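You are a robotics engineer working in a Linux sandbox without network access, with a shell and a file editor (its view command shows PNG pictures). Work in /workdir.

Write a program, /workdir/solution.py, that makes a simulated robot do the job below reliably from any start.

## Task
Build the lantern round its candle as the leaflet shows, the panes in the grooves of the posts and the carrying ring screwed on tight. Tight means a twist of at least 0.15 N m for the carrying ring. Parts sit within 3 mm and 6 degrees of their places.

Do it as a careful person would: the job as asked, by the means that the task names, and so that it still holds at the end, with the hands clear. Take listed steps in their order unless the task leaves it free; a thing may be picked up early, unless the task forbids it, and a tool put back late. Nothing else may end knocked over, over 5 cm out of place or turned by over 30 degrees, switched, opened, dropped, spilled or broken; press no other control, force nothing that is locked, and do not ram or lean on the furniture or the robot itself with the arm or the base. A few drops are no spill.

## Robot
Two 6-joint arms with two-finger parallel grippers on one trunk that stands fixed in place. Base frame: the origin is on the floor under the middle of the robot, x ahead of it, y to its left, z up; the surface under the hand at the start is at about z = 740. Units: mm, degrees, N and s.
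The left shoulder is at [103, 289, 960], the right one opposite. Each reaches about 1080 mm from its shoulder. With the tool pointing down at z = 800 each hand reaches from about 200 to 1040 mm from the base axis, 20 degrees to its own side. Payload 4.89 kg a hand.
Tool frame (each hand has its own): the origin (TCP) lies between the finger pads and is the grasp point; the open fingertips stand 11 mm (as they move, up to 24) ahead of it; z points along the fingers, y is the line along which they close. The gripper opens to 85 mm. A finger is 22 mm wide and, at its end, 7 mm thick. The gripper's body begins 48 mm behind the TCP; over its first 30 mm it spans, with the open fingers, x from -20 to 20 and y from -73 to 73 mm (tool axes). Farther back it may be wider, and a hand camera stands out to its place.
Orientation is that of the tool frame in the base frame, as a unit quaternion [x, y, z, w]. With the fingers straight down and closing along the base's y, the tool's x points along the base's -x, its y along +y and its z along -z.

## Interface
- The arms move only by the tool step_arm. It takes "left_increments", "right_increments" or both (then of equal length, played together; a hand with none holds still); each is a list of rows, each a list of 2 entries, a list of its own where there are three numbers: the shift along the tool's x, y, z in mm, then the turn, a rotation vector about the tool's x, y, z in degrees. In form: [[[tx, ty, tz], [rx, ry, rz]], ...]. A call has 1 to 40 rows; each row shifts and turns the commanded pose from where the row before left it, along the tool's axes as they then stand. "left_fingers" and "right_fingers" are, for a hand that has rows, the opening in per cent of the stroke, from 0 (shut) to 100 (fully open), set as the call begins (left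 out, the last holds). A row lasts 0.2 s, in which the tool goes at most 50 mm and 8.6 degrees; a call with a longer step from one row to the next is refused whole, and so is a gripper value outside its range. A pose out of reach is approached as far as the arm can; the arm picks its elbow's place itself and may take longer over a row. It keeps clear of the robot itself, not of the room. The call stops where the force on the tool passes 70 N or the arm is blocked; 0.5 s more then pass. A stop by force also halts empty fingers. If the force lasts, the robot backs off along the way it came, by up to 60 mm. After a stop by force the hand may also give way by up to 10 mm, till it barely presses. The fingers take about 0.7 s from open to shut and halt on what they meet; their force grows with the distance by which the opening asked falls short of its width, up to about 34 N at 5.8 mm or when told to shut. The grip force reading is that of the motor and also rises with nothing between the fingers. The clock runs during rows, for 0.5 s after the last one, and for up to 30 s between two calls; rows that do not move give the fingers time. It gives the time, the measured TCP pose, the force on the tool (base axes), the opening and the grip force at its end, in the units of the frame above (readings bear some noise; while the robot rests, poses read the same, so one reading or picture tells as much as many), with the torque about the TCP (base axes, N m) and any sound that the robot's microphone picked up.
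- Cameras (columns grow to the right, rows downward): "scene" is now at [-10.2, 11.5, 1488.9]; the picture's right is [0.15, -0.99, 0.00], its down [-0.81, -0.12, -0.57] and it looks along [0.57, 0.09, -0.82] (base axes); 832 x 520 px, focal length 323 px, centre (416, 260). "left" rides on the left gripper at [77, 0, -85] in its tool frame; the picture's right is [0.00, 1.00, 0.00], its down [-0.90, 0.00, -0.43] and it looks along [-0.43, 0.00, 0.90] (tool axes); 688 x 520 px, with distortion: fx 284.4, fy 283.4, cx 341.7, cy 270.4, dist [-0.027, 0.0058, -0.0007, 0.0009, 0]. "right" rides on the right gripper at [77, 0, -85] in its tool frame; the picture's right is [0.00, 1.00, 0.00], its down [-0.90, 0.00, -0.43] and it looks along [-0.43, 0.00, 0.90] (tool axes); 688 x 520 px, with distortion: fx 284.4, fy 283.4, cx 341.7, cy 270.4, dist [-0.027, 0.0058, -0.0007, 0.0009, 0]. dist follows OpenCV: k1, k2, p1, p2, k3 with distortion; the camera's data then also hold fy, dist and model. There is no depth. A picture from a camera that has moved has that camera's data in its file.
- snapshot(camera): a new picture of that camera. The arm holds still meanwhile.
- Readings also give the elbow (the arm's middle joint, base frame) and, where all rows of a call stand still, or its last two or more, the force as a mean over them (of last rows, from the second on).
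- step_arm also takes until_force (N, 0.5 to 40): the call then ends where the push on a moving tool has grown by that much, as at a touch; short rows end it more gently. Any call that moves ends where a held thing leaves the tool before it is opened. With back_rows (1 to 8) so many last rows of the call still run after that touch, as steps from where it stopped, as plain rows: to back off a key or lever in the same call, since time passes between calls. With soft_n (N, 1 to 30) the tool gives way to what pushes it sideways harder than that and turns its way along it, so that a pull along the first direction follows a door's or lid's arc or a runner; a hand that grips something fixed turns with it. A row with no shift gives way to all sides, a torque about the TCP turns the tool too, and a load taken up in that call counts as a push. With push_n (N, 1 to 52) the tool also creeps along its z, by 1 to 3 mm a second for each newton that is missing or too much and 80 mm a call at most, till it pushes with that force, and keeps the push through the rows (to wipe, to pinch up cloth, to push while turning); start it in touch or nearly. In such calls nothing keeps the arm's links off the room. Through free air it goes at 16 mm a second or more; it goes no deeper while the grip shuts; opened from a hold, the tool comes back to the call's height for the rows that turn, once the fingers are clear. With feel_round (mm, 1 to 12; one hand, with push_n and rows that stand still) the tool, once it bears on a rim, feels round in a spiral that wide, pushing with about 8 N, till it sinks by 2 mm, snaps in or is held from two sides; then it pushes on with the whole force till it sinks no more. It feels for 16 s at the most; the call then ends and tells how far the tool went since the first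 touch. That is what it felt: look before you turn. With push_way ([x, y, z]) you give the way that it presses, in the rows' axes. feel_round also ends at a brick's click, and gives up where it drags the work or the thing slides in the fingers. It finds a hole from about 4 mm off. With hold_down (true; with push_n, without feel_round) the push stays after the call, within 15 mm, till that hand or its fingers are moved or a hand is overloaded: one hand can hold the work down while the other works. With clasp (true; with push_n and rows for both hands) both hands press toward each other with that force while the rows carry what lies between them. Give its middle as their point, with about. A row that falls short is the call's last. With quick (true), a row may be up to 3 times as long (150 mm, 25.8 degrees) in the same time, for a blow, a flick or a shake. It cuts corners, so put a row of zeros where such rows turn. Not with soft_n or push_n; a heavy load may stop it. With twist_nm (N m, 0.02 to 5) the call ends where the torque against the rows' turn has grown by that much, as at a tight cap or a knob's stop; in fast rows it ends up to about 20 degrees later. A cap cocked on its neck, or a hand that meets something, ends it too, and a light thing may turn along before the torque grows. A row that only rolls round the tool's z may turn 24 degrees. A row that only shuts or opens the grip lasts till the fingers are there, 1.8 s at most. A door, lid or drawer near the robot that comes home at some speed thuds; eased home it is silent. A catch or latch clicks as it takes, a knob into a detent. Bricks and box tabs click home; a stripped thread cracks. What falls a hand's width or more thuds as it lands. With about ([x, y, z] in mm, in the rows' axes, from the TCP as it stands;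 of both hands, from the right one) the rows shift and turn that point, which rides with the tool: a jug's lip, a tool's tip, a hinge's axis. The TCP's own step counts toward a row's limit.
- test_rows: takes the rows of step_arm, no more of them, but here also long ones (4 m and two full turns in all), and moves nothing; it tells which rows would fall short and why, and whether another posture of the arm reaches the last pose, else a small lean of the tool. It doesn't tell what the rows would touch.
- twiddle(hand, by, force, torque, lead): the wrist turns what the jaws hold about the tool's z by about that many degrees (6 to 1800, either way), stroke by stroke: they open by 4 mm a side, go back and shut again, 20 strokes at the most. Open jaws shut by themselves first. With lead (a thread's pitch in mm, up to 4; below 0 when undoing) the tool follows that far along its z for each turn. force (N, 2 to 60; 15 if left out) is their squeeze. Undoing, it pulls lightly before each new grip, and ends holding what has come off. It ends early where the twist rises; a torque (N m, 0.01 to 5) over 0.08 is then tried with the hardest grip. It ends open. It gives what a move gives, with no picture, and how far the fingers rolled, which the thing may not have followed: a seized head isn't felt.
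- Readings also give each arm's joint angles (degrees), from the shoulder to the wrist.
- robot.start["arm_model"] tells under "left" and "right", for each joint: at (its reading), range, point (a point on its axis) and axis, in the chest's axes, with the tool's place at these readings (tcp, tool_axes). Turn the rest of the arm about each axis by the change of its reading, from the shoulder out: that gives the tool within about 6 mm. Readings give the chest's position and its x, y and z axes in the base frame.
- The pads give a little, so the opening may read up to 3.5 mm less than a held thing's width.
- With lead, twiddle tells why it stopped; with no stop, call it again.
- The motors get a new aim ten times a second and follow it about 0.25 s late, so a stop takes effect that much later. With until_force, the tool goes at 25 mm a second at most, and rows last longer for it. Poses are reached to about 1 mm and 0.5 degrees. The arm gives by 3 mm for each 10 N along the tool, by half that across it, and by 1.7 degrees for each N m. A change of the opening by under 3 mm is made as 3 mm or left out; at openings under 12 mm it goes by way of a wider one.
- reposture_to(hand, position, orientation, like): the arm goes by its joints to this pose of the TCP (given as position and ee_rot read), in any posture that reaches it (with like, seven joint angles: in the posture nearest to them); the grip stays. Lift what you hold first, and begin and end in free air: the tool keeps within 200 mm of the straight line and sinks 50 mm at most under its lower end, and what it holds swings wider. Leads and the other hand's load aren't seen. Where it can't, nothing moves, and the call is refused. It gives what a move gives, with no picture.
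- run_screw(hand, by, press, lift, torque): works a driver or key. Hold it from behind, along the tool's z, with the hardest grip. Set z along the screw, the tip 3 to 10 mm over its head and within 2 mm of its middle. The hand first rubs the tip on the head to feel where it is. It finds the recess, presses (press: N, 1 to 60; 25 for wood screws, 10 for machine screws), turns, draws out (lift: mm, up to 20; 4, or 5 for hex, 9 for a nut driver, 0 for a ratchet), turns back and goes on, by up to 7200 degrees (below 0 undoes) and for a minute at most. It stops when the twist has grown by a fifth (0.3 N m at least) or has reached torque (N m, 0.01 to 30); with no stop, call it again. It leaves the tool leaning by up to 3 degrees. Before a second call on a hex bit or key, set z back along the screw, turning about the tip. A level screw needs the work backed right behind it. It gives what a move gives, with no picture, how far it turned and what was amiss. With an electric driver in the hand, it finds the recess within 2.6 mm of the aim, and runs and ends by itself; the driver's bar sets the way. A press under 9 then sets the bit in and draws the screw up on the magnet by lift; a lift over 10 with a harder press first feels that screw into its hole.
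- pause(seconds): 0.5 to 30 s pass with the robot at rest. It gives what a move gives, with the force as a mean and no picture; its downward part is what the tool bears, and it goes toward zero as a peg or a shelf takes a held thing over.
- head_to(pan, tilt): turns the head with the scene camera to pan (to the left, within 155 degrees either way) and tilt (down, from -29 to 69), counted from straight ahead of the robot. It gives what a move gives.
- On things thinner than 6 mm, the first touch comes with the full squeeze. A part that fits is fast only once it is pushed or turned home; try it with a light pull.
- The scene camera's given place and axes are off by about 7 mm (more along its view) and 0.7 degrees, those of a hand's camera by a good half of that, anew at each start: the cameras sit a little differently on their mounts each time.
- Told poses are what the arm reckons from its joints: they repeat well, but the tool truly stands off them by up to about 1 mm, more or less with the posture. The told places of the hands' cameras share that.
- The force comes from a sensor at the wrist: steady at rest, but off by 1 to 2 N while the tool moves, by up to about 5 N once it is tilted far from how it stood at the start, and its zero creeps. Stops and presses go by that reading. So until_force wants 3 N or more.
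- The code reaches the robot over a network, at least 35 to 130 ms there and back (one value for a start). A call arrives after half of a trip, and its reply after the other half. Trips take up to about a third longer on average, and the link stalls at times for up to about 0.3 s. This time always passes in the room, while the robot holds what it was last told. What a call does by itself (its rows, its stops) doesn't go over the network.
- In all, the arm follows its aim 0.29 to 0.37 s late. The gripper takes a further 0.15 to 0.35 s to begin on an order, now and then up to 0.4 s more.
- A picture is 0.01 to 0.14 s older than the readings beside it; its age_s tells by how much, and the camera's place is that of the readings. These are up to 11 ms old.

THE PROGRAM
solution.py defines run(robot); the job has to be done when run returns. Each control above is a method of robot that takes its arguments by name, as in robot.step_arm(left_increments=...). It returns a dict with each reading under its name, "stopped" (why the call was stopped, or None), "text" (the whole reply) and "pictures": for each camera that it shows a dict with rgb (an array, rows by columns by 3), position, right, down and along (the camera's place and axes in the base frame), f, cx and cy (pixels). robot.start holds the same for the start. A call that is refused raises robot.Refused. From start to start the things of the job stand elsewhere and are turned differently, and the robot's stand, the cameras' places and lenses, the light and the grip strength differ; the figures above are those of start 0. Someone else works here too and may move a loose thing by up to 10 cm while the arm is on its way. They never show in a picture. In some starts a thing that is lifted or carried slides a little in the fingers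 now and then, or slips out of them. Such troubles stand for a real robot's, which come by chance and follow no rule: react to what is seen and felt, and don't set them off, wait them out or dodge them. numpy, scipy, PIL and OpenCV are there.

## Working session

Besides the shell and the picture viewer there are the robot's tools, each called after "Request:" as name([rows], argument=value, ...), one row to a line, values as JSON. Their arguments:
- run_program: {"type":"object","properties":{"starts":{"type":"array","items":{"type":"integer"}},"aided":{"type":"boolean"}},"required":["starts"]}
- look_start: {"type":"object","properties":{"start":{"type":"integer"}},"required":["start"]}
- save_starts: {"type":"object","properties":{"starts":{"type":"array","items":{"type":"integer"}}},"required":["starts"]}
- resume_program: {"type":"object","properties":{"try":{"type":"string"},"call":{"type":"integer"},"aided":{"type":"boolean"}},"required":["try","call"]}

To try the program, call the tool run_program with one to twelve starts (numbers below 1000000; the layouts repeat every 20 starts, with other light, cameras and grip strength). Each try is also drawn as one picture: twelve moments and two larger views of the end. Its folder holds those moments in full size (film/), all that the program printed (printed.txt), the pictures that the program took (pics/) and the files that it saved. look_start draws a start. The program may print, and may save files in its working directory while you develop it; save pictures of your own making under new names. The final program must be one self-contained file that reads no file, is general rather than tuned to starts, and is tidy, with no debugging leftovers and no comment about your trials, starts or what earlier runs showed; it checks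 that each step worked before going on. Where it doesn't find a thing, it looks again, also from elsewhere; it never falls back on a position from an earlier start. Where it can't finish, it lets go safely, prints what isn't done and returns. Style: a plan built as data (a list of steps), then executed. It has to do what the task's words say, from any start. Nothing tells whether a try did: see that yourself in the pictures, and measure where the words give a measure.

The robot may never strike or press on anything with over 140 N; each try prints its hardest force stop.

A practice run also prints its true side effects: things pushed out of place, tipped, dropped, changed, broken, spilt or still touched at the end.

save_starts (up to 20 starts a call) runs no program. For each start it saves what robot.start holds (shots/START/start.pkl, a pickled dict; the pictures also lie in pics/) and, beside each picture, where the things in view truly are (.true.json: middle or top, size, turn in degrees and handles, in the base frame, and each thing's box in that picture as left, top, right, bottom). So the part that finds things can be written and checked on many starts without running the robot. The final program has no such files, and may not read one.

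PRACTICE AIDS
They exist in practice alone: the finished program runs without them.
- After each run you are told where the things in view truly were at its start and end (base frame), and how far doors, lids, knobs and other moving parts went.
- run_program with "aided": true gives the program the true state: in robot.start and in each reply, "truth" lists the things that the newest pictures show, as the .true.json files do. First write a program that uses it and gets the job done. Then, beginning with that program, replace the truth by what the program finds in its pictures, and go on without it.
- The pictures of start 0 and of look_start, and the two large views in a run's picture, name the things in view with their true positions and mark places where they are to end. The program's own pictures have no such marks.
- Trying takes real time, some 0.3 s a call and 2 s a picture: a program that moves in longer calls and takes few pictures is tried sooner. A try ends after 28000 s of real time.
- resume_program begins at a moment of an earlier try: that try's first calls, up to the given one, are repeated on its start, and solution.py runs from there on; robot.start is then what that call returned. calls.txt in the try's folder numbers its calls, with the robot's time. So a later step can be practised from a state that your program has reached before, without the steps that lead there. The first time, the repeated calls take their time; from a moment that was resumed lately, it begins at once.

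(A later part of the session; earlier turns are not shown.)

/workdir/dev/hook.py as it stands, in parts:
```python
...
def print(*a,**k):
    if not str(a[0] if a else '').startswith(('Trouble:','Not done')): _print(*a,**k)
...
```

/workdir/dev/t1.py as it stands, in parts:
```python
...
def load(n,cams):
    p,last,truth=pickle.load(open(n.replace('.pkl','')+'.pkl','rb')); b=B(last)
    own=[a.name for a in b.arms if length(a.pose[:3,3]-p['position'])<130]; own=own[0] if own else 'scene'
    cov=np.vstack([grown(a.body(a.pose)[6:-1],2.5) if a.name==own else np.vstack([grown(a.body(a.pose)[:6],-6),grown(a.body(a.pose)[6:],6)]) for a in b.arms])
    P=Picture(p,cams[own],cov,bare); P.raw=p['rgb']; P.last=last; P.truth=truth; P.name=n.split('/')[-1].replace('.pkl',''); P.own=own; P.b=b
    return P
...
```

```bash
cd /workdir; cat src/e_bench.py
```

```text
# ---------------------------------------------------------------- the bench: what is where

class Bench:
    def __init__(self, robot):
        self.robot, self.readings = robot, robot.start
        self.arms = [Arm(self, 'left'), Arm(self, 'right')]
        self.head, self.wary = Camera(), False
        self.table = box((400, 1000), (-600, 600), (715, 740))
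        self.base, self.leaflet = Thing('base', BASE), Thing('leaflet', LEAFLET)
        posts, panes = Thing('post holder', POST_HOLDER), Thing('pane holder', PANE_HOLDER)
        self.holders = {POST: posts, PANE: panes}
        self.things = [
            self.leaflet, posts, panes, self.base,
            Thing('roof', ROOF), Thing('candle', CANDLE), Thing('vent hood', HOOD),
            Thing('carrying ring', RING, KINDS[RING].rests[1]),
            *[Thing('post', POST, slot, support=posts, slack=SLOTTED[POST]) for slot in SLOTS[POST]],
            *[Thing('pane', PANE, slot, support=panes, slack=SLOTTED[PANE]) for slot in SLOTS[PANE]]]
        for thing in self.things:
            thing.pose = shift(z=self.level) @ thing.pose

    def call(self, control, **arguments):
        try:
            reply = getattr(self.robot, control)(**arguments)
        except self.robot.Refused as refusal:
            raise Trouble(f'{control} was refused: {refusal}') from None
        if 'left_position' in reply:
            self.readings = reply
        return reply

    @property
    def level(self):
        return top(self.table)

    def known(self, *but):
        return [thing for thing in self.things if thing.found and thing not in but]

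    def riders(self, thing):
        """What stands in or on a thing."""
        on_it = [other for other in self.things if other.support is thing]
        return on_it + [rider for other in on_it for rider in self.riders(other)]

    def obstacles(self, arm, ignore=()):
        """Boxes round all that the arm has to keep off. The other arm, if ignored, counts as parked."""
        low, high = corners(self.table).min(0), corners(self.table).max(0)
        room = [shift(z=-1.5) @ self.table,
                box((high[0] + 40, high[0] + 200), (-1500, 1500), (0, 2000)),
                box((0, 1500), (high[1] + 250, high[1] + 400), (0, 2000)),
                box((low[0], 1500), (-1500, low[1] - 100), (0, 950))]
        if self.wary:
            room += [shift(z=LITTER - 20) @ self.table, self.base.pose @ centred(150, 150, (0, 290))]
        things = [grown(thing.boxes, 12 if thing.shape is LEAFLET else 0)
                  for thing in self.known(arm.load, *ignore)]
        other = arm.other.body(arm.other.parking[0] if arm.other in ignore else arm.other.pose)
        return np.vstack([room, *things, grown(other, 8)])

    # ---- pictures

    def picture(self, arm=None):
        """A new picture from a hand's camera or from the head's."""
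        name = arm.name if arm else 'scene'
        data = self.call('snapshot', camera=name)['pictures'][name]
        covers = []
        for each in self.arms:
            body = each.body(each.pose)
            covers += [grown(body[6:-1], 2.5)] if each is arm else [grown(body[:6], -13), grown(body[6:], 4)]
        return Picture(data, arm.camera if arm else self.head, np.vstack(covers), self.bare_table)

    def bare_table(self, eye):
        spots = moved(self.table, np.c_[RANDOM.uniform(-0.93, 0.93, (3000, 2)), np.ones(3000)])
        for thing in self.known():
            spots = spots[~behind(grown(thing.boxes, 6), eye, spots)]
        return spots

    def viewpoint(self, arm, points, distance, yaw=None, lean=0, subject=(), keep_off=(), worker=None):
        """A tool pose near the one described from which the camera has the points in sight.

        What the other hand holds at the pose worker is not to be seen edge on.
        """
        yaw = heading(np.cross(arm.aim[:3, 1], UP)) if yaw is None else yaw
        options = list(itertools.product(range(-180, 180, 20), (-20, 0, 15, 30, 45, 60), (0, 30, 70, 120)))
        poses = np.array([shift(*points.mean(0)) @ turn(z=yaw + swing) @ DOWN @ turn(y=-tilt - 14)
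                          @ shift(z=-distance - extra) @ turn(y=14) @ shift(*-CAMERA[:3, 3])
                          for swing, tilt, extra in options])
        costs = np.array([abs(swing) / 2 + 2 * abs(tilt - lean) + extra for swing, tilt, extra in options])
        costs += 0 if worker is None else 500 * edge_on(poses, worker)
        clear = np.flatnonzero(arm.room(poses, STROKE, keep_off=keep_off) > 22)
        if not len(clear):
            raise Trouble(f'the {arm.name} hand finds no place to look from')
        covers = np.vstack([keep_off[0] if len(keep_off) else arm.other.body(arm.other.pose),
                            *[thing.boxes for thing in self.known(*subject)]])
        best = clear[np.argsort(costs[clear])[:40]]
        hidden = np.array([behind(covers, (pose @ CAMERA)[:3, 3], points).mean() for pose in poses[best]])
        return poses[best[np.argmin(costs[best] + 250 * hidden)]]

    def look(self, arm, thing, distance, yaw=None, lean=0):
        points = moved(thing.pose, thing.shape.skin[0][:40])
        arm.travel(self.viewpoint(arm, points, distance, yaw, lean, [thing]), STROKE)
        return self.picture(arm)

    # ---- finding and checking

    def move(self, thing, pose):
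        """Notes a thing's new pose, and that of whatever it bears."""
        for rider in self.riders(thing):
            rider.pose = pose @ inverse(thing.pose) @ rider.pose
        thing.pose = pose

    def in_view(self, thing, pictures):
        """The share of a thing's near side that the best of the pictures should show."""
        at, normal, _ = (values[:150] for values in thing.shape.skin)
        at, normal = moved(thing.pose, at), normal @ thing.pose[:3, :3].T
        return max(in_sight(picture, at[(normal * (picture.eye - at)).sum(1) > 0], self.known(thing)).mean()
                   for picture in pictures)

    def candidates(self, thing, pictures, rests, tumbled=False):
        """The poses in which the pictures may show a thing, with what it bears, each with its marks."""
        riders = self.riders(thing)
        shape = together(thing, riders) if riders else thing.shape
        others = self.known(thing, *riders)
        slack = TUMBLED if tumbled else PROPPED if shape is LEAFLET else STANDING
        search = Search(pictures, shape, others, self.table)
        for pose in search.tumbled(rests) if tumbled else search.at_rest(rests):
            trial = Thing(thing.name, shape, pose, slack=slack)
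            trial.pose, marks = polish(pictures, trial, others, slack, trial.pivot)
            yield trial, marks

    def adopt(self, thing, trial):
        self.move(thing, least_turned(trial.pose @ thing.shape.alike, thing.pose))
        thing.slack, thing.support = trial.slack, trial.support
        for each in (thing, *self.riders(thing)):
            each.found = True

    def confirm(self, thing, pictures, slack=None):
        """Measures a thing near its known pose; tells whether it is there."""
        pose, marks = measure(pictures, thing, self.known(thing), slack)
        if marks.worst > 0.5:
            self.move(thing, pose)
        return marks.worst > 0.5

    def locate(self, thing, pictures):
        """Measures a thing where it was, and if it shows badly there, looks for it all over the pictures."""
        trials = []
        if thing.found:
            pose, marks = measure(pictures, thing, self.known(thing))
            trials.append((replace(thing, pose=pose), marks))
        if not trials or marks.worst < 0.72 and not thing.support:
            trials += self.candidates(thing, pictures, [shift(*-thing.pose[:2, 3], -self.level) @ thing.pose])
        trial, marks = max(trials, key=lambda entry: entry[1].merit, default=(None, Marks()))
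        if marks.worst > 0.48:
            self.adopt(thing, trial)
        return marks.worst > 0.48

    def review(self, pictures, *but):
        """Checks every loose thing that the pictures show well, and finds those that have moved."""
        for thing in self.known(*[arm.load for arm in self.arms], *but):
            if not thing.support and self.in_view(thing, pictures) > 0.6:
                self.locate(thing, pictures)

    def homes(self, part):
        """The part as it would stand in each free slot of its holder."""
        holder = self.holders.get(part.shape)
        for slot in SLOTS.get(part.shape, ()):
            pose = holder.pose @ slot
            if all(length((other.pose @ shift(*other.foot) - pose)[:3, 3]) > 10 for other in self.riders(holder)):
                yield replace(part, pose=pose, support=holder, slack=SLOTTED[part.shape])

    def free_spots(self, part):
        """A few spots of the table with room round them, near the part but away from where it lies."""
        spots = moved(self.table, np.c_[RANDOM.uniform(-0.8, 0.8, (400, 2)), np.ones(400)])
        spots = nudge(np.pad(spots, ((0, 0), (0, 3))))
        room = clearance(spots[:, None] @ centred(2, 2, (0, 200)), np.vstack([each.boxes for each in self.known(part)]),
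                         part.shape.radius + 110)
        way = length((spots[:, :3, 3] - part.middle)[:, :2])
        fine = (room > part.shape.radius + 10) & (way > 50)
        return spots[fine][np.argsort((way + np.abs(spots[:, 0, 3] - 480) - 8 * room)[fine])[:24:4]]

    def views(self, thing, points, distance, angles):
        """Pictures of the points from several sides, taken by the nearest free hand."""
        arm = min((arm for arm in self.arms if not arm.load), key=lambda arm: length(arm.shoulder - points.mean(0)))
        arm.other.park()
        pictures = []
        for yaw, lean in angles:
            arm.travel(self.viewpoint(arm, points, distance, yaw, lean, [thing]), STROKE)
            pictures.append(self.picture(arm))
        return pictures

    def hunt(self, thing, hints=()):
        """Finds a lost thing: first round the spot where it last was, then anywhere on the table."""
        rests = KINDS[thing.shape].rests if thing.shape in KINDS else [UPRIGHT]
        last = np.clip(moved(inverse(self.table), thing.middle[None]), (-0.8, -0.8, 4), (0.8, 0.8, 4))
        spot = moved(self.table, last) + circle(70, 0, 12)
        near = self.views(thing, spot, 370, [(0, 0), (70, 30), (-70, 30)])
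        for pictures in itertools.chain([near], ([picture] for picture in self.sweep())):
            others = self.known(thing, *self.riders(thing))
            trials = [(replace(hint, pose=pose), marks) for hint in (*hints, *self.homes(thing))
                      for pose, marks in [measure(pictures, hint, others)]]
            trials += self.candidates(thing, pictures, rests)
            if thing.shape in KINDS and max((marks.worst for _, marks in trials), default=0) < 0.75:
                for floor in {0, *[round(hint.pose[2, 3] - self.level) for hint in hints if hint.pose[2, 3] > self.level + 200]}:
                    trials += self.candidates(thing, pictures, shift(z=floor) @ [*rests, UPRIGHT], tumbled=True)
            for trial, marks in sorted(trials, key=lambda entry: -entry[1].merit)[:2]:
                if marks.worst > 0.35:
                    close = self.views(thing, moved(trial.pose, trial.shape.skin[0][:40]), 270, [(30, 15), (-60, 30)])
                    trial.pose, marks = measure(close + pictures, trial, others)
                    if marks.worst > 0.55:
                        self.adopt(thing, trial)
                        return
        raise Stuck(f'the {thing.name} is not found')

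    def sweep(self):
        """Pictures of the whole table: from the head, then from the hands, place by place."""
        for arm in self.arms:
            arm.park()
        yield self.picture()
        for x, y in [(-0.4, -0.2), (-0.4, 0.3), (-0.5, -0.6), (0.3, 0.1), (-0.5, 0.7), (0.3, -0.5), (0.3, 0.6)]:
            yield from self.views(None, moved(self.table, np.array([[x, y, 1.0]])), 420, [(0, 0)])

    def measure_table(self, picture):
        green = cv2.morphologyEx((picture.materials[GREEN] > 0.6).astype(np.uint8), cv2.MORPH_OPEN, np.ones((7, 7)))
        _, labels, stats, _ = cv2.connectedComponentsWithStats(green)
        if len(stats) < 2:
            raise Trouble('the table is not seen')
        pixels = np.argwhere(labels == 1 + stats[1:, cv2.CC_STAT_AREA].argmax())[::5, ::-1]
        low, high = np.percentile(picture.on_level(pixels, self.level), (0.05, 99.95), axis=0)
        self.table = box((low[0] + 18, high[0]), (low[1], high[1]), (self.level - 25, self.level))

    def calibrate(self, arm):
        """Finds where a hand's camera truly sits, from views all round the base."""
        base, pictures = self.base, []
        arm.other.park()
        overview = self.look(arm, base, 400, 0)
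        if not self.locate(base, [overview]):
            raise Trouble('the base is not where it was seen')
        for distance, yaw, lean in ((200, 0, 0), (200, -45, 30), (170, -100, 0), (290, -100, 30),
                                    (170, 60, 30), (290, 110, 0)):
            pictures.append(self.look(arm, base, distance, yaw * arm.side, lean))
            if len(pictures) == 1:
                self.confirm(base, pictures, (4, 4, 5, 0.3, 0.3, 2))
            fit(pictures, [base], [Freedom(base, (4, 4, 2, 0.3, 0.3, 2), base.pose), Freedom(arm.camera, (4, 0.5))],
                self.known(), 9.0)
        fit(pictures, [base], [Freedom(base, (4, 4, 2, 0.2, 0.2, 2), base.pose), Freedom(arm.camera, (6, 1)),
                               *[Freedom(picture, (0.4, 0.05)) for picture in pictures]], self.known(), 2.0)
        if sorted(agreement([picture], base, self.known()).worst for picture in pictures)[1] < 0.6:
            arm.camera.pose = np.eye(4)
            raise Trouble(f'the views of the base from the {arm.name} hand disagree')
        return base.pose, overview

    def survey(self):
        """Finds all things, and the true places of the cameras."""
        for arm in self.arms:
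            arm.park()
        self.call('head_to', pan=0, tilt=55)
        scene = self.picture()
        self.measure_table(scene)
        missing = [thing for thing in self.things if not thing.support]
        for picture in itertools.chain([scene], self.sweep()):
            missing = [thing for thing in missing if not self.locate(thing, [picture])]
            if not missing:
                break
        if not self.base.found:
            raise Trouble('the base is not found')
        places, overviews = zip(*[self.calibrate(arm) for arm in self.arms])
        middle = swept(*places, [0.5])[0]
        for arm, place in zip(self.arms, places):
            arm.camera.offset = shift(*(middle - place)[:3, 3])
            arm.aim = arm.camera.offset @ arm.aim
        rise = shift(z=middle[2, 3] - self.level)
        self.table = rise @ self.table
        for thing in self.known():
            thing.pose = rise @ thing.pose
        self.base.pose = middle
        self.review(overviews, self.base)
        sure = [thing for thing in self.known() if thing.shape in (BASE, ROOF, CANDLE, POST_HOLDER, HOOD)]
        for reach in (12.0, 3.0):
            fit([scene], sure, [Freedom(self.head, (7, 0.7))], self.known(), reach)
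        self.measure_table(scene)
        for thing in self.known():
            if not thing.support and (thing.shape is LEAFLET or self.in_view(thing, overviews) <= 0.6):
                self.locate(thing, [scene])
```

```bash
cd /workdir; head -c 29000 src/f_job.py
```

```text
# ---------------------------------------------------------------- the plan

@dataclass(eq=False)
class Step:
    title: str
    shape: Shape
    seat: Shape          # the part that its place is measured from
    place: np.ndarray
    screwed: bool = False


POST_PLACES = {'far right': (50, -50), 'near right': (-50, -50), 'far left': (50, 50), 'near left': (-50, 50)}
PANE_PLACES = {'right': 180, 'far': -90, 'near': 90, 'left': 0}
PLAN = [
    Step('set the candle in the ring of the base', CANDLE, BASE, shift(z=26)),
    *[Step(f'stand the {name} post in its socket', POST, BASE, shift(x, y, 14))
      for name, (x, y) in POST_PLACES.items()],
    *[Step(f'slide the {name} pane down its grooves', PANE, BASE, turn(z=spin) @ shift(0, 50, 26))
      for name, spin in PANE_PLACES.items()],
    Step('set the roof on the posts', ROOF, BASE, shift(z=166.5)),
    Step('put the vent hood over the stud', HOOD, ROOF, shift(z=58)),
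    Step('screw the carrying ring on tight', RING, ROOF, shift(z=69), screwed=True),
]
PATIENCE = 12     # troubles borne in one step
HOVER = 40.0      # how far over the rim of its place a part is carried and looked at
LIFT = 75.0       # how far a part is lifted straight from where it lay
THREAD = 4.0      # how far the ring stands over its place before it is turned
TIGHT = 0.27      # N m
# Where to aim a part, along and across the fingers' faces, try after try.
PROBES = [(0, 0), (0, 1.5), (0, -1.5), (1.5, 0), (-1.5, 0), (1.8, 1.8), (-1.8, -1.8), (1.8, -1.8), (-1.8, 1.8),
          (0, 3), (0, -3), (3.2, 0), (-3.2, 0)]


# ---------------------------------------------------------------- handling parts

@dataclass
class Carry:
    """Which arm takes which part, how, and to what pose."""
    arm: Arm
    part: Thing
    grip: Grip
    goal: np.ndarray = None

    @property
    def kind(self):
        return KINDS[self.part.shape]

    @property
    def opening(self):
        return min(STROKE, self.grip.width + self.kind.gape)

    def gaps(self, tools, lift=0.0):
        """The hand's least clearance at each tool pose: shut, open, drawn back and lifted."""
        ignore = [self.part, self.arm.other]
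        gaps = self.arm.room(tools, self.grip.width, ignore=ignore)
        for poses in (tools, tools @ shift(z=-self.kind.reach), shift(z=lift / 2) @ tools, shift(z=lift) @ tools):
            fine = gaps > 0
            gaps[fine] = np.minimum(gaps[fine], self.arm.room(poses[fine], self.opening, ignore=ignore))
        return gaps


class Hands:
    """Takes parts up, passes them from hand to hand and lowers them."""

    def __init__(self, bench):
        self.bench, self.carry, self.misses = bench, None, []

    @property
    def holding(self):
        return self.carry is not None and self.carry.arm.load is not None

    # ---- choosing how

    def takes(self, part, width=None):
        """The ways to take a part as it lies, each with its cost, the easiest first."""
        if self.holding and self.carry.part is part:
            grip = replace(self.carry.grip, pose=inverse(self.carry.arm.hold))
            return [(0, replace(self.carry, grip=grip))] if width in (None, grip.width) else []
        ways, all_grips = [], KINDS[part.shape].grips
        for arm, size in itertools.product(self.bench.arms, {width or grip.width for grip in all_grips}):
            choices = [grip for grip in all_grips if grip.width == size and (part.pose @ grip.pose)[2, 2] < 0.3]
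            tools = part.pose @ np.reshape([grip.pose for grip in choices], (-1, 4, 4))
            gaps = Carry(arm, part, Grip(UPRIGHT, size, 0)).gaps(tools, LIFT)
            costs = (np.abs(arm.posture(tools)[1]) / 4 + angle(tools[:, :3, 2], -UP) + 8 * np.maximum(0, 10 - gaps) + 200 * (gaps < 2)
                     + length(part.middle - arm.shoulder) / 4)
            for missed in [tool for other, tool in self.misses if other is arm and len(tools)]:
                costs += 200 * np.exp(-length(rotation_vector(inverse(missed) @ tools)) / 30)
            ways += [(cost + grip.cost, Carry(arm, part, grip))
                     for cost, grip, gap in zip(costs, choices, gaps) if gap > 0.5]
        return sorted(ways, key=lambda way: way[0])

    def aim(self, carry, goals, depth):
        """The cost of the best of the goals for this grip, and that goal."""
        take, puts = carry.part.pose @ carry.grip.pose, goals @ carry.grip.pose
        gaps = np.full(len(puts), -99.0)
        downward = puts[:, 2, 2] < 0.1
        gaps[downward] = carry.gaps(puts[downward], depth + HOVER)
        costs = (length(rotation_vector(inverse(take) @ puts)) / 3 + length(puts[:, :3, 3] - take[:3, 3]) / 4
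                 + np.abs(carry.arm.posture(puts)[1]) / 6 + 50 * (1 - np.abs(puts[:, 1, 1]))
                 + 8 * np.maximum(0, 10 - gaps) + np.where(gaps > 2, 0, np.inf))
        return costs.min(), goals[costs.argmin()]

    def choose(self, part, goals, depth, width=None):
        """The easiest way to take a part to one of the goals, or None."""
        best, least = None, np.inf
        for cost, carry in self.takes(part, width)[:120]:
            if cost < least:
                extra, goal = self.aim(carry, goals, depth)
                if cost + extra < least:
                    best, least = replace(carry, goal=goal), cost + extra
        return best

    # ---- taking

    def sight(self, part, pictures):
        """Measures a part anew; it has to be about where it was."""
        bench, before, holder = self.bench, part.middle, part.support
        holder_seen = holder in bench.holders.values() and bench.locate(holder, pictures)
        if not bench.locate(part, pictures):
            lost = holder if holder in bench.holders.values() and not holder_seen else part
            lost.found = False
            raise Trouble(f'the {lost.name} is not where it was seen')
        if length(part.middle - before) > 12:
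            raise Trouble(f'the {part.name} has moved')

    def approach(self, carry):
        """Looks at the part from above and from near, then stands before it with open fingers."""
        bench, arm, part, back = self.bench, carry.arm, carry.part, shift(z=-carry.kind.reach)
        near = part.pose @ carry.grip.pose @ back
        height = max(45, bench.level + 230 - near[2, 3])
        hovers = np.array([shift(z=height * share) @ near @ shift(0, aside, -extra)
                           for share, extra in ((1, 0), (0.6, 40), (0.3, 50), (0, 50), (0, 0)) for aside in (25, -25, 0)])
        arm.travel(hovers[np.minimum(arm.room(hovers, carry.opening, ignore=[arm.other]), 15).argmax()], carry.opening)
        above = bench.picture(arm)
        self.sight(part, [above])
        bench.review([above], part, part.support, bench.base, bench.leaflet)
        arm.travel(part.pose @ carry.grip.pose @ back, until_force=10)
        self.sight(part, [above, bench.picture(arm)])
        arm.settle(part.pose @ carry.grip.pose @ back, np.array([0, 0, 15.0]))

    def sound(self, carry):
        """Feels for the table beside a flat part, then stands so that the shut fingers will just clear it."""
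        arm, part, level = carry.arm, carry.part, self.bench.level
        if arm.feel(shift(z=-12) @ arm.aim, 3, 1.2):
            error = bottom(arm.pose @ hand_boxes(arm.opening)) - level
            part.pose = shift(z=np.clip(error, -4, 4)) @ part.pose
            arm.line(shift(z=level + error + 1.5 - bottom(arm.aim @ hand_boxes(carry.grip.width))) @ arm.aim)

    def grasp(self, carry):
        arm, part, grip = carry.arm, carry.part, carry.grip
        try:
            self.approach(carry)
            before, tool = arm.aim, part.pose @ grip.pose
            blocked = arm.feel(before @ shift(z=carry.kind.reach), 6) and length((arm.pose - tool)[:3, 3]) > 4
            if not blocked and bottom(tool @ hand_boxes(grip.width)) < self.bench.level + 6:
                self.sound(carry)
            seen = inverse(arm.pose) @ part.pose @ grip.pose
            if not blocked:
                arm.grip(0)
            if blocked or abs(arm.opening - grip.width + 0.5) > 2.5:
                arm.grip(carry.opening)
                arm.line(before)
                raise Trouble(f'the fingers do not shut on the {part.name}')
        except Trouble:
            self.misses.append((arm, part.pose @ grip.pose))
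            raise
        arm.hold = shift(seen[0, 3], 0, seen[2, 3]) @ turn(y=rotation_vector(seen)[1]) @ inverse(grip.pose)
        arm.load, arm.held_width, self.misses = part, arm.opening, []

    def take(self, carry):
        arm, part, held = carry.arm, carry.part, self.holding
        self.carry = carry
        if not held:
            self.grasp(carry)
            way = part.pose[:3, 2] * np.sign(part.pose[2, 2]) if part.support else UP
            part.support = None
            arm.line(shift(*LIFT * way) @ arm.aim, 8.0)

    def let_go(self, carry):
        arm = carry.arm
        arm.load = None
        arm.grip(carry.opening)
        arm.line(arm.aim @ shift(z=-carry.kind.reach), 12.0)

    # ---- lowering

    def measure_load(self, arm, pictures, gripped, landmarks=()):
        """Sees how the part sits in the fingers. Small changes from how it was gripped count less."""
        bench, part, play = self.bench, arm.load, KINDS[arm.load.shape].play
        others = bench.known(part)
        pose, marks = measure(pictures, part, others, play, arm.pose)
        for guess in Search(pictures, part.shape, others, bench.table).in_hand(arm.pose, gripped)[:3]:
            slid = polish(pictures, replace(part, pose=guess), others, np.multiply(play, (1, 1, 1, 1, 2, 1)), arm.pose)
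            pose, marks = slid if slid[1].merit > 1.12 * marks.merit else (pose, marks)
        part.pose = pose
        fit(pictures, [*landmarks, part],
            [Freedom(part, play, arm.pose), *[Freedom(picture, (0.8, 0.1)) for picture in pictures]], bench.known(), 2.0)
        was = arm.pose @ gripped
        was = shift(z=part.middle[2] - moved(was, part.shape.middle[None])[0, 2]) @ was
        change = length(np.diff(moved(np.array([was, part.pose]), part.foot[None]), axis=0)).item()
        part.pose = swept(was, part.pose, [change ** 2 / (change ** 2 + 1.8 ** 2)])[0]
        arm.hold = inverse(arm.pose) @ part.pose

    def lower(self, carry, probe, depth, proud):
        """Lowers the held part into its goal. If it stays too proud it is lifted again. Tells whether it went in."""
        arm, kind = carry.arm, carry.kind
        home = carry.goal @ inverse(arm.hold)
        across = unit(home[:3, 1] * (1, 1, 0))
        home = shift(*probe[0] * np.cross(UP, across) + probe[1] * across) @ home
        arm.line(shift(z=depth + HOVER) @ home, 12.0)
        if not arm.feel(shift(z=depth + 8) @ home, 4, 4.0):
            arm.settle(shift(z=depth + 4) @ home, moved(arm.hold, carry.part.foot[None])[0])
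            if not arm.feel(shift(z=-4 - min(depth, kind.mouth)) @ arm.aim, 3, 1.2):
                arm.feel(shift(z=home[2, 3] - 5 - arm.aim[2, 3]) @ arm.aim, kind.push, np.clip(depth / 6, 1, 5))
        if arm.pose[2, 3] - home[2, 3] < proud:
            return True
        arm.line(shift(z=max(10, home[2, 3] + depth + HOVER - arm.aim[2, 3])) @ arm.aim, 8.0)
        return False

    def rests(self, part, goals):
        """Where a part can be set down, the handiest first: poses, how it rests there, and the straight way in.

        A part that has to lie is laid so that it can next be stood up or taken to the goals.
        """
        for home in self.bench.homes(part):
            yield home.pose[None], home, 18
        spots, loose = (self.bench.free_spots(part)[:, None] @ spun(30)).reshape(-1, 4, 4), Thing(part.name, part.shape)
        for rest in KINDS[part.shape].rests if part.shape is not PANE else ():
            places = spots @ rest
            if rest[2, 2] < 0.9 and goals is not None:
                yield places[[bool(self.choose(replace(part, pose=place), goals, 8)) for place in places]], loose, 8
            yield places, loose, 8
            goals = places

    def lay(self, part, goals=None):
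        """Sets a part down where there is room round it, in the handiest way that can be managed."""
        bench = self.bench
        for places, home, depth in self.rests(part, goals):
            carry = len(places) and self.choose(part, (places[:, None] @ part.shape.alike).reshape(-1, 4, 4), depth)
            if carry:
                break
        else:
            raise Stuck(f'the {part.name} cannot be reached where it lies')
        arm = carry.arm
        arm.other.park()
        self.take(carry)
        gripped = arm.hold
        for probe in PROBES:
            arm.travel(shift(z=depth + HOVER) @ carry.goal @ inverse(arm.hold))
            self.measure_load(arm, [bench.picture(arm)], gripped)
            if self.lower(carry, probe, depth, 6 if home.support else 15):
                break
        else:
            raise Trouble(f'the {part.name} cannot be set down')
        self.let_go(carry)
        part.pose, part.support, part.slack = carry.goal, home.support, home.slack
        self.sight(part, [bench.picture(arm)])

    def hand_over(self, part, goals, depth):
        """Takes a part as it lies and passes it to the other hand, in a grip that suits the goals."""
        bench = self.bench
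        for _, giver in self.takes(part)[:12]:
            meeting = self.meeting(giver, goals, depth)
            if meeting:
                break
        else:
            return False
        pose, taker = meeting
        self.take(giver)
        giver.arm.travel(pose @ inverse(giver.arm.hold))
        self.measure_load(giver.arm, [bench.picture(giver.arm)], giver.arm.hold)
        part.slack = TUMBLED
        self.grasp(taker)
        self.let_go(giver)
        self.carry = taker
        return True

    def meeting(self, giver, goals, depth):
        """A pose of the part in the air where the other hand can take it, and that hand's carry; or None."""
        bench, part, count = self.bench, giver.part, 1500
        poses = nudge(np.c_[RANDOM.uniform((380, -250, 300), (680, 250, 420), (count, 3)) + bench.level * UP,
                            Rotation.random(count, 0).as_rotvec(degrees=True)]) @ shift(*-part.shape.middle)
        tools = poses @ giver.grip.pose
        poses = poses[(tools[:, 2, 2] < 0.3) & (giver.gaps(tools) > 30)]
        ways = []
        for grip in [grip for grip in giver.kind.grips if grip.cost == 0]:
            taker = Carry(giver.arm.other, part, grip)
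            if clearance(grip.pose @ hand_boxes(taker.opening), giver.grip.pose @ hand_boxes(giver.opening)) < 12:
                continue
            cost, taker.goal = self.aim(taker, goals, depth)
            tools = poses @ grip.pose
            costs = (angle(tools[:, :3, 2], -UP) + np.abs(taker.arm.posture(tools)[1]) / 3
                     + length(rotation_vector(inverse(part.pose) @ poses)) / 2 + cost)
            fine = np.isfinite(costs) & (tools[:, 2, 2] < 0.3) & (taker.gaps(tools) > 30)
            ways += [(cost, pose, taker) for cost, pose in zip(costs[fine], poses[fine])]
        for _, pose, taker in sorted(ways, key=lambda way: way[0])[:100]:
            gives, takes = (np.array([pose @ carry.grip.pose @ shift(z=-back) for back in (0, carry.kind.reach + 45)])
                            for carry in (giver, taker))
            if clearance(taker.arm.body(takes, taker.opening), giver.arm.body(gives, giver.opening)).min() > 12:
                return pose, taker
        return None


# ---------------------------------------------------------------- the job

class Job:
    def __init__(self, robot):
        self.bench = Bench(robot)
        self.hands = Hands(self.bench)
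        self.placed, self.lookout = {}, None

    def seat(self, step):
        return next(thing for thing in self.bench.things if thing.shape is step.seat)

    def places(self, step):
        """Every pose in which a part fills the step's place."""
        return self.seat(step).pose @ step.place @ (spun(2) if step.screwed else step.shape.alike)

    def hover(self, carry):
        """Where a part is looked at before it goes in: over its place, and off it where it would hide the lantern."""
        across = (carry.goal @ carry.grip.pose)[:3, 1]
        aside = 0.6 * across * (across @ (carry.goal - self.bench.base.pose)[:3, 3])
        return shift(*aside + UP * (carry.kind.depth + HOVER)) @ carry.goal

    def watch(self, carry):
        """Sets the free hand where its camera sees the lantern and the part coming in, or else aside."""
        bench, worker, watcher, kind = self.bench, carry.arm, carry.arm.other, carry.kind
        put, take = carry.goal @ carry.grip.pose, carry.part.pose @ carry.grip.pose
        over = self.hover(carry) @ carry.grip.pose
        way = [over, shift(z=kind.depth + HOVER) @ put, put, put @ shift(z=-kind.reach)]
        if not worker.load:
            way += [take, take @ shift(z=-kind.reach), *swept(shift(z=60) @ take, over, [0.3, 0.6, 0.8])]
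        keep_off = grown(worker.body(np.array(way), carry.opening), 10)
        if (watcher.aim is self.lookout and watcher.room(watcher.aim[None], keep_off=keep_off)[0] > 22
                and edge_on(watcher.aim, over) < 0.15):
            return
        points = np.vstack([moved(bench.base.pose, rectangle(100, 100, z)) for z in (26, 170)]
                           + [carry.goal[:3, 3] + circle(12, kind.depth + HOVER, 8)])
        subject = [carry.part, *self.placed.values(), bench.base]
        worker.park()
        try:
            view = bench.viewpoint(watcher, points, 290, -65 * watcher.side, 45, subject, keep_off, over)
            watcher.travel(view, STROKE)
            self.lookout = watcher.aim
        except Trouble:
            watcher.park()

    def look_at_lantern(self, arm, seat):
        """Pictures from both hands. Notes where the lantern stands if the seat has clearly shifted."""
        bench, base = self.bench, self.bench.base
        pictures, others = [bench.picture(arm), bench.picture(arm.other)], bench.known(seat)
        stays = agreement(pictures, seat, others)
        if stays.worst < 0.8 and bench.in_view(seat, pictures) > 0.15:
            pose, marks = measure(pictures, seat, others, STANDING, shift(*seat.middle))
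            if max(marks.worst, stays.worst) < 0.45:
                base.found = False
                raise Trouble('the lantern is not where it was seen')
            way = length(moved(pose, seat.shape.points) - moved(seat.pose, seat.shape.points)).max()
            if marks.merit > 1.2 * stays.merit and way > 1.8:
                bench.move(base, pose @ inverse(seat.pose) @ base.pose)
        return pictures

    def fetch(self, step, part):
        """Gets the part into a grip that can set it in, changing its lie or the hand if need be."""
        hands, depth = self.hands, KINDS[step.shape].depth
        goals = shift(z=THREAD) @ self.places(step)[::8] if step.screwed else self.places(step)
        for _ in range(4):
            carry = hands.choose(part, goals, depth, 7 if step.screwed else None)
            if carry:
                break
            if step.shape not in (PANE, POST) or not hands.hand_over(part, goals, depth):
                hands.lay(part, goals)
        else:
            raise Trouble(f'no grip on the {part.name} suits its place')
        if step.screwed:
            carry.goal = goals[np.abs(carry.arm.posture(goals @ carry.grip.pose)[1] + 130).argmin()]
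        self.watch(carry)
        hands.take(carry)
        self.watch(carry)
        return carry

    def straighten(self, arm):
        """Pinches the top of each post both ways, which frees one that is wedged aslant in its socket."""
        arm.other.park()
        for spin, corner in itertools.product((0, 90), CORNERS):
            tools = self.bench.base.pose @ shift(*corner, 194) @ turn(z=spin) @ spun(180) @ DOWN
            tool = tools[np.abs(arm.posture(tools)[1]).argmin()]
            arm.travel(tool @ shift(z=-30), 44)
            if not arm.feel(tool, 5):
                arm.grip(0)
                arm.grip(44)
            arm.line(tool @ shift(z=-30))

    def set_in(self, step, carry):
        arm, seat, depth = carry.arm, self.seat(step), carry.kind.depth
        place, gripped = inverse(seat.pose) @ carry.goal, arm.hold
        for tries, probe in enumerate(PROBES[:3] + PROBES):
            if tries == 3 and step.shape in (PANE, ROOF):
                self.straighten(arm.other)
                self.watch(carry)
            arm.travel(self.hover(carry) @ inverse(arm.hold))
            self.hands.measure_load(arm, self.look_at_lantern(arm, seat), gripped, [seat])
            carry.goal = seat.pose @ place
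            if self.hands.lower(carry, probe, depth, np.clip(0.6 * depth, 2.4, 4)):
                return
        self.hands.lay(carry.part)
        raise Stuck(f'the {carry.part.name} does not go in')

    def screw(self, carry, seat):
        """Turns the ring down its thread by half turns, then tightens it."""
        arm, ring = carry.arm, carry.part

        def roll(degrees, pace, sink=0.0, **guard):
            shares = np.linspace(0, 1, int(abs(degrees) / pace) + 2)[1:]
            return arm.follow(np.array([arm.aim @ shift(z=sink * f) @ turn(z=degrees * f) for f in shares]), **guard)

        arm.load = None
        seated = roll(150 - arm.posture(arm.aim)[1], 12, 1.0, twist_nm=0.08)
        for _ in range(14):
            arm.grip(48)
            roll(-180 if arm.posture(arm.aim)[1] > 0 else 0, 22)
            loose = arm.reading('moment')[2]
            arm.grip(0)
            if seated or abs(arm.opening - carry.grip.width) > 3:
                break
            seated = roll(180, 10, twist_nm=0.08)
        twists = [0, 0, 0]
        while seated and len(twists) < 28 and twists[-1] < TIGHT and np.mean(twists[-4:]) < 0.8 * TIGHT:
            roll(3, 1.6, rest=2)
            twists.append(arm.reading('moment')[2] - loose)
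        ring.pose, ring.support, ring.slack = arm.pose @ arm.hold, seat if seated else None, TUMBLED
        return twists[-1] >= TIGHT or np.mean(twists[-4:]) >= 0.8 * TIGHT

    def seated(self, step, part):
        """The part as it would sit in the step's place."""
        return replace(part, pose=least_turned(self.places(step), part.pose), support=self.seat(step), slack=SEATED)

    def check(self, step, part, pictures):
        """Whether the part sits in its place: it shows there, and not much better anywhere near."""
        trial, others = self.seated(step, part), self.bench.known(part)
        there = measure(pictures, trial, others, reach=2.5)[1]
        near = measure(pictures, trial, others, TUMBLED, shift(*trial.middle))[1]
        if there.colours > 0.45 and there.outline > 0.3 and there.merit > 0.65 * near.merit:
            part.pose, part.support, part.slack = trial.pose, trial.support, trial.slack
            return True
        return False

    def do(self, step):
        self.find_lost(step)
        hands, seat = self.hands, self.seat(step)
        spare = [thing for thing in self.bench.things if thing.shape is step.shape and thing not in self.placed.values()]
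        part = hands.carry.part if hands.holding else min(
            spare, key=lambda thing: (thing.support not in (None, seat), length(thing.middle - seat.middle)))
        if part.support is not seat:
            carry = self.fetch(step, part)
            self.set_in(step, carry)
        elif step.screwed:
            carry = hands.choose(part, part.pose[None], 0, 7)
            if carry is None:
                raise Stuck(f'the {part.name} cannot be reached')
            hands.grasp(carry)
        else:
            self.placed[step] = part
            return
        tight = not step.screwed or self.screw(carry, seat)
        hands.let_go(carry)
        if not self.check(step, part, self.look_at_lantern(carry.arm, seat)):
            part.found = part.support is seat
            raise Trouble(f'the {part.name} is not seen in its place')
        if not tight:
            raise Trouble(f'the {part.name} is not tight')
        self.placed[step] = part

    def find_lost(self, step):
        """Finds whatever has been dropped or moved. A part may turn up in its place."""
        bench = self.bench
        for thing in bench.things:
            if not thing.found and thing is not bench.leaflet:
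                hints = [self.seated(step, thing)] if thing.shape is step.shape else []
                bench.wary = True
                try:
                    bench.hunt(thing, hints)
                finally:
                    bench.wary = False
                if hints and step.screwed and length(thing.middle - hints[0].middle) < THREAD + 2:
                    thing.support = self.seat(step)

    def persist(self, action, *arguments):
        """Tries an action till it works or the patience is used up; tells whether it worked."""
        patience = PATIENCE
        while patience > 0:
            try:
                action(*arguments)
                return True
            except Trouble as trouble:
                print(f'Trouble: {trouble}')
                patience -= trouble.weight
                for arm in self.bench.arms:
                    arm.rise()
        return False

    def stand_down(self):
        """Sets down what is still held and takes the hands out of the way."""
        if self.hands.holding:
            self.persist(self.hands.lay, self.hands.carry.part)
        for arm in self.bench.arms:
            self.persist(arm.park)


def run(robot):
    job = Job(robot)
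    if job.persist(job.bench.survey):
        for step in PLAN:
            if not job.persist(job.do, step):
                break
    job.stand_down()
    undone = [step.title for step in PLAN if step not in job.placed]
    print('Not done: ' + '; '.join(undone) if undone else 'The lantern is built.')
```

```bash
cd /workdir; cat dev/hook.py; tail -12 runs/031_start47/dev.txt; tail -8 runs/031_start47/calls.txt; awk 'length>120 {print FILENAME": "FNR": "length}' src/*.py; python3 -m pyflakes --version 2>&1 | head -1; python3 -m pylint --version 2>&1 | head -1
```

```text
# ======== development hooks ========
import pickle, time, traceback, functools, os
np.set_printoptions(suppress=True, precision=1, linewidth=220)
TN={'battery candle':CANDLE,'corner post':POST,'framed pane':PANE,'lantern roof':ROOF,'vent hood':HOOD,'carrying ring':RING,'pane holder':PANE_HOLDER,'post holder':POST_HOLDER,'leaflet':LEAFLET,'lantern base':BASE}
class G: n=0; t=0; truth=[]; job=None; log=[]; states={}; depth=0
_print=print
def print(*a,**k):
    if not str(a[0] if a else '').startswith(('Trouble:','Not done')): _print(*a,**k)
def P(*a):
    line=f'[{G.n:3d} {G.t:5.0f}] '+' '.join(map(str,a))
    if os.environ.get('REPLAY') or str(a[0])[:2] in ('!!','en','BA','RE','##') or getattr(G,'loud',0): print(line[:170],flush=True)
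    if not os.environ.get('REPLAY'): open('dev.txt','a').write(line+'\n')
def six(p): return np.r_[p[:3,3],rotation_vector(p)]
def tr(thing):
    T=[t for t in G.truth if TN[t['name']] is thing.shape]
    if not T: return ''
    t=min(T,key=lambda t:length(thing.middle-t['centre'])); return f" true {t['centre']} tilt {t['tilt']} d={thing.middle-t['centre']}"
class Rec:
    def __init__(s,r): s._r=r; s.start=r.start; s.Refused=r.Refused; G.log.append(('start',None,pack(r.start)))
    def __getattr__(s,name):
        def f(**k):
            G.n+=1
            try: o=getattr(s._r,name)(**k)
            except s.Refused as e: G.log.append((name,None,str(e))); P('REFUSED',e); raise
            if o.get('truth'): G.truth=o['truth']
            G.t=o.get('time_s',G.t); G.log.append((name,k.get('camera'),pack(o),k))
            if o.get('stopped') and 'as much as was asked' not in o['stopped']: P('STOP',o['stopped'][:110])
            if o.get('sound') or o.get('sounds'): P('SOUND',o.get('sound') or o.get('sounds'))
            return o
        return f
def pack(o):
    o=dict(o); o['pictures']={c:{**p,'rgb':cv2.imencode('.png',np.asarray(p['rgb']))[1]} for c,p in (o.get('pictures') or {}).items()}; return o
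def wrap(cls,name,before=None,after=None):
    f=getattr(cls,name)
    @functools.wraps(f)
    def g(*a,**k):
        if before:
            m=before(*a,**k)
            if m: P(m)
        try: r=f(*a,**k)
        except Trouble as e:
            if not getattr(e,'shown',0): e.shown=1; P(f'!! {name}: {type(e).__name__} {e}')
            raise
        if after:
            m=after(r,*a,**k)
            if m: P(m)
        return r
    setattr(cls,name,g)
_agree=agreement
def agreement(pictures,thing,others):
    G.agree=_agree(pictures,thing,others); return G.agree
G.agree=Marks(); G.marks=[]
_measure=measure
def measure(pictures,thing,others,*a,**k):
    r=_measure(pictures,thing,others,*a,**k); G.agree=r[1]; G.marks.append(r[1]); return r
MK=lambda m: f'{m.colours:.2f}/{m.outline:.2f}/{m.clarity:.2f}'
AG=lambda: MK(G.agree)
def state(job):
    b=job.bench; ix=lambda t: None if t is None else b.things.index(t)
    return dict(table=b.table,head=vars(b.head).copy(),things=[(t.pose,t.found,ix(t.support),t.slack) for t in b.things],arms=[dict(aim=a.aim,cam=vars(a.camera).copy(),load=ix(a.load),hold=a.hold,w=a.held_width) for a in b.arms],placed={PLAN.index(s):ix(t) for s,t in job.placed.items()},wary=b.wary,carry=(c:=job.hands.carry) and (b.arms.index(c.arm),ix(c.part),vars(c.grip).copy(),c.goal))
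def restore(job,s):
    b=job.bench; th=lambda i: None if i is None else b.things[i]
    b.table=s['table']; vars(b.head).update(s['head'])
    for t,(p,f,u,k) in zip(b.things,s['things']): t.pose,t.found,t.support,t.slack=p,f,th(u),k
    for a,d in zip(b.arms,s['arms']): a.aim=d['aim']; vars(a.camera).update(d['cam']); a.load=th(d['load']); a.hold=d['hold']; a.held_width=d['w']
    c=s.get('carry'); job.hands.carry=c and Carry(b.arms[c[0]],th(c[1]),Grip(**c[2]),c[3]); b.wary=s.get('wary',False)
    job.placed={PLAN[k]:th(i) for k,i in s['placed'].items()}
def _b_call(b,control,**k):
    if G.job: G.states[G.n]=state(G.job)
wrap(Bench,'call',_b_call)
_init=Job.__init__
def _ji(s,robot): _init(s,robot); G.job=s
Job.__init__=_ji
wrap(Bench,'locate',before=lambda b,t,pics: setattr(G,'was',t.middle),after=lambda r,b,t,pics,*a,**k: f'locate {t.name} {r} {len(pics)}p {t.middle} z.z={t.pose[2,2]:.2f}{tr(t)}' if (G.n>8 and length(G.was-t.middle)>5 or not r) else None)
_cand=Bench.candidates
def _c2(b,t,pics,rests,tumbled=False):
    r=list(_cand(b,t,pics,rests,tumbled))
    if G.n>8: P(f' cand {t.name} {len(pics)}p tumbled={tumbled}',' | '.join(f'{MK(m)} {x.middle.round()} {x.pose[2,2]:.2f}' for x,m in sorted(r,key=lambda e:-e[1].merit)[:2]))
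    return r
Bench.candidates=_c2
wrap(Bench,'hunt',before=lambda b,t,*a: f'hunt {t.name} from {t.middle}',after=lambda r,b,t,*a: f'## hunted {t.name} {AG()} {t.middle} z.z={t.pose[2,2]:.2f} in {t.support and t.support.name}{tr(t)}')
wrap(Bench,'confirm',after=lambda r,b,t,pics,*a,**k: f'confirm {t.name} NO {AG()} {t.middle}{tr(t)}' if not r else f'confirm {t.name} weak {AG()}' if G.agree.worst<.62 else None)
wrap(Bench,'calibrate',after=lambda r,b,a: f'cal {a.name} {np.round(six(a.camera.pose),2)} base {six(r[0])}')
wrap(Bench,'survey',after=lambda r,b: f'survey head {six(b.head.pose)} table {corners(b.table).min(0)} {corners(b.table).max(0)} leaflet {six(b.things[0].pose)}')
wrap(Job,'do',before=lambda j,s: f'== {s.title}')
wrap(Hands,'sight',after=lambda r,j,t,pics: f'sight {MK(G.marks[-1])} {t.middle} tilt {angle(t.pose[:3,2],UP):.1f}{tr(t)}')
wrap(Hands,'grasp',before=lambda j,c: f'take {c.arm.name} {c.part.name} cost {c.grip.cost:.0f} tool tilt {angle((c.part.pose@c.grip.pose)[:3,2],-UP):.0f}',after=lambda r,j,c: f'held {c.arm.opening} F {c.arm.reading("grip_force")} {six(c.arm.hold@c.grip.pose)}')
_fit=fit
def fit(pictures,things,freedoms,*a,**k):
    _fit(pictures,things,freedoms,*a,**k); G.fitted=things[-1].pose; G.pics=pictures
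def _rel(arm,pose,g):
    t=arm.load; d=inverse(arm.pose)@pose; return np.r_[(moved(d,t.foot[None])-moved(g,t.foot[None]))[0],rotation_vector(d@inverse(g))]
wrap(Hands,'measure_load',after=lambda r,j,arm,pics,g,*x: f'in hand seen {_rel(arm,G.fitted,g)} used {_rel(arm,arm.load.pose,g)[:3]} ag {MK(_agree(G.pics,replace(arm.load,pose=G.fitted),j.bench.known(arm.load)))}{tr(arm.load)}')
def _mb(j,arm,seat): G.base=j.bench.base.pose
wrap(Job,'look_at_lantern',_mb,lambda r,j,arm,seat: f'BASE MOVED {six(j.bench.base.pose)}' if j.bench.base.pose is not G.base else None)
wrap(Arm,'feel',after=lambda r,a,goal,force,*x,**k: f'feel {"touch" if r else "free"} z {a.pose[2,3]:.1f} left {length(goal[:3,3]-a.pose[:3,3]):.1f} F {a.reading("wrist_force")}' if r or a.load else None)
wrap(Hands,'lower',after=lambda r,h,c,p,d,pr: None if r else f'miss {p}')
wrap(Hands,'sound',before=lambda h,c: setattr(G,'z',c.part.pose[2,3]),after=lambda r,h,c: f'sounded {c.part.pose[2,3]-G.z:.1f} tips {bottom(c.arm.pose@hand_boxes(c.grip.width))-h.bench.level-c.part.pose[2,3]+G.z:.1f}')
wrap(Job,'straighten',before=lambda j,a: '## straighten')
wrap(Hands,'lay',before=lambda h,t,*a: f'lay {t.name}')
wrap(Hands,'hand_over',before=lambda h,t,*a: f'## hand over {t.name}')
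wrap(Job,'check',after=lambda r,j,s,t,pics: f'check {r} {MK(G.marks[-2])} free {MK(G.marks[-1])}{tr(t)}')
wrap(Arm,'follow',after=lambda r,a,path,*x,**k: f'twist {a.reading("moment")[2]:.2f} roll {a.posture(a.pose)[1]:.0f} z {a.pose[2,3]:.1f} o {a.opening}' if k.get('rest')==2 or 'twist_nm' in k else None)
for _c,_n in ((Arm,'travel'),(Arm,'park'),(Arm,'line'),(Job,'set_in'),(Job,'screw'),(Job,'fetch'),(Job,'watch'),(Job,'find_lost')): wrap(_c,_n)
_run=run
def run(robot):
    t0=time.time()
    try: (globals().get('dev_run') or _run)(Rec(robot))
    except Exception: traceback.print_exc(file=__import__('sys').stdout)
    finally:
        if not os.environ.get('REPLAY'): pickle.dump((G.log,G.states),open('log.pkl','wb'))
        P('end; placed',G.job and len(G.job.placed),'real',round(time.time()-t0),'cpu',round(time.process_time()))
def resumed(robot,run,n):
    import glob
    log,states=pickle.load(open(f'/workdir/runs/{run}/log.pkl','rb'))
    last=next(e[2] for e in log[n::-1] if isinstance(e[2],dict) and 'left_position' in e[2])
    robot.start={**log[0][2],**last}
    G.log[:]=log[:n+1]; G.states.update({k:v for k,v in states.items() if k<=n}); G.n=n
    job=Job(robot); restore(job,states[n]); return job
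def execute(job):
    for step in PLAN:
        if step not in job.placed and not job.persist(job.do,step): break
    job.stand_down()
[363   870] twist 0.09 roll -126 z 1020.6 o 6.5
[364   872] twist 0.10 roll -123 z 1020.6 o 6.5
[365   873] twist 0.10 roll -120 z 1020.6 o 6.7
[366   875] twist 0.11 roll -117 z 1020.6 o 6.7
[367   876] twist 0.15 roll -114 z 1020.6 o 6.7
[368   878] twist 0.14 roll -111 z 1020.6 o 6.7
[369   879] twist 0.19 roll -108 z 1020.6 o 6.7
[370   881] twist 0.29 roll -105 z 1020.6 o 6.7
[371   882] twist 0.30 roll -102 z 1020.6 o 6.7
[375   886] check True 0.87/0.76/0.44 free 0.85/0.88/0.53 true [590.0, 0.0, 1001.0] tilt 0 d=[ 0.6 -0.7 -0.1]
[378   896] !! follow: Trouble the right arm was stopped: it fell short
[379   897] end; placed 12 real 1235 cpu 124
372 883.6 s step_arm
373 885.8 s step_arm
374 885.8 s snapshot
375 886.0 s snapshot
376 890.0 s step_arm
377 894.3 s step_arm
378 895.9 s step_arm
379 897.2 s step_arm
src/d_motion.py: 112: 123
src/e_bench.py: 201: 129
src/f_job.py: 86: 134
src/f_job.py: 134: 122
src/f_job.py: 199: 121
src/f_job.py: 453: 121
python3.13: No module named pyflakes
python3.13: No module named pylint
```

```bash
cd /workdir; cat > tmp/q.py <<'E'
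import pickle,numpy as np
np.set_printoptions(suppress=True,precision=1,linewidth=200)
for r in ('031_start47','031_start48'):
    log,st=pickle.load(open(f'/workdir/runs/{r}/log.pkl','rb'))
    for n in range(len(log)-5,len(log)):
        e=log[n]
        if isinstance(e[2],dict) and 'right_position' in e[2]:
            o=e[2]; k=e[3]
            print(r,n,e[0],[ (kk,len(v)) for kk,v in k.items() if 'incr' in kk],o['right_position'],o['right_joint angles'],o['right_ee_rot'],'|',o['text'][:200].split('\n')[0])
            if 'right_increments' in k: print('   ',np.array(k['right_increments'])[len(k['right_increments'])//2].ravel())
E
python3 tmp/q.py
```

```text
031_start47 376 step_arm [('left_increments', 14)] [590.9, -0.8, 1071.1] [26.5, 24.0, 0.0, 71.1, 94.9, 89.1, -101.8] [0.9, -0.436, -0.007, -0.003] | time_s: 890.0
031_start47 377 step_arm [('right_increments', 18)] [411.0, -523.2, 1119.3] [-37.9, -20.9, 0.0, 110.3, 89.3, 89.9, -39.2] [-0.011, 1.0, 0.0, 0.0] | time_s: 894.3
    [34.3 -3.8 -3.2  0.   0.   7.9]
031_start47 378 step_arm [('right_increments', 4)] [411.1, -523.1, 1119.3] [-37.8, -20.9, 0.0, 110.3, 89.4, 90.0, -39.2] [-0.011, 1.0, 0.0, 0.0] | time_s: 895.9
    [0. 0. 0. 0. 0. 0.]
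031_start47 379 step_arm [('right_increments', 3)] [400.3, -519.5, 1121.1] [-38.5, -22.7, 0.0, 111.1, 88.4, 90.0, -38.5] [0.001, 1.0, 0.0, 0.0] | time_s: 897.2
    [ 5.4  1.9 -0.7  0.   0.   0.6]
031_start48 387 step_arm [('left_increments', 14)] [640.1, 50.0, 1071.6] [28.5, 34.5, 0.0, 55.0, 89.8, 89.5, -98.8] [0.896, -0.444, -0.003, -0.004] | time_s: 951.2
031_start48 388 step_arm [('right_increments', 18)] [412.6, -525.3, 1120.8] [-38.0, -20.6, 0.0, 109.9, 89.4, 89.9, -39.5] [-0.012, 1.0, 0.0, 0.001] | time_s: 955.8
    [38.6 -2.8 -3.2  0.   0.   7.9]
031_start48 389 step_arm [('right_increments', 4)] [412.7, -525.3, 1120.8] [-38.0, -20.7, 0.0, 110.0, 89.5, 90.0, -39.4] [-0.013, 1.0, -0.001, 0.001] | time_s: 957.4
    [0. 0. 0. 0. 0. 0.]
031_start48 390 step_arm [('right_increments', 3)] [400.1, -520.4, 1120.5] [-38.7, -22.8, 0.0, 111.3, 88.7, 90.0, -38.6] [0.001, 1.0, -0.001, 0.002] | time_s: 958.8
    [ 6.4  2.7  0.1 -0.1  0.1  0.7]
```

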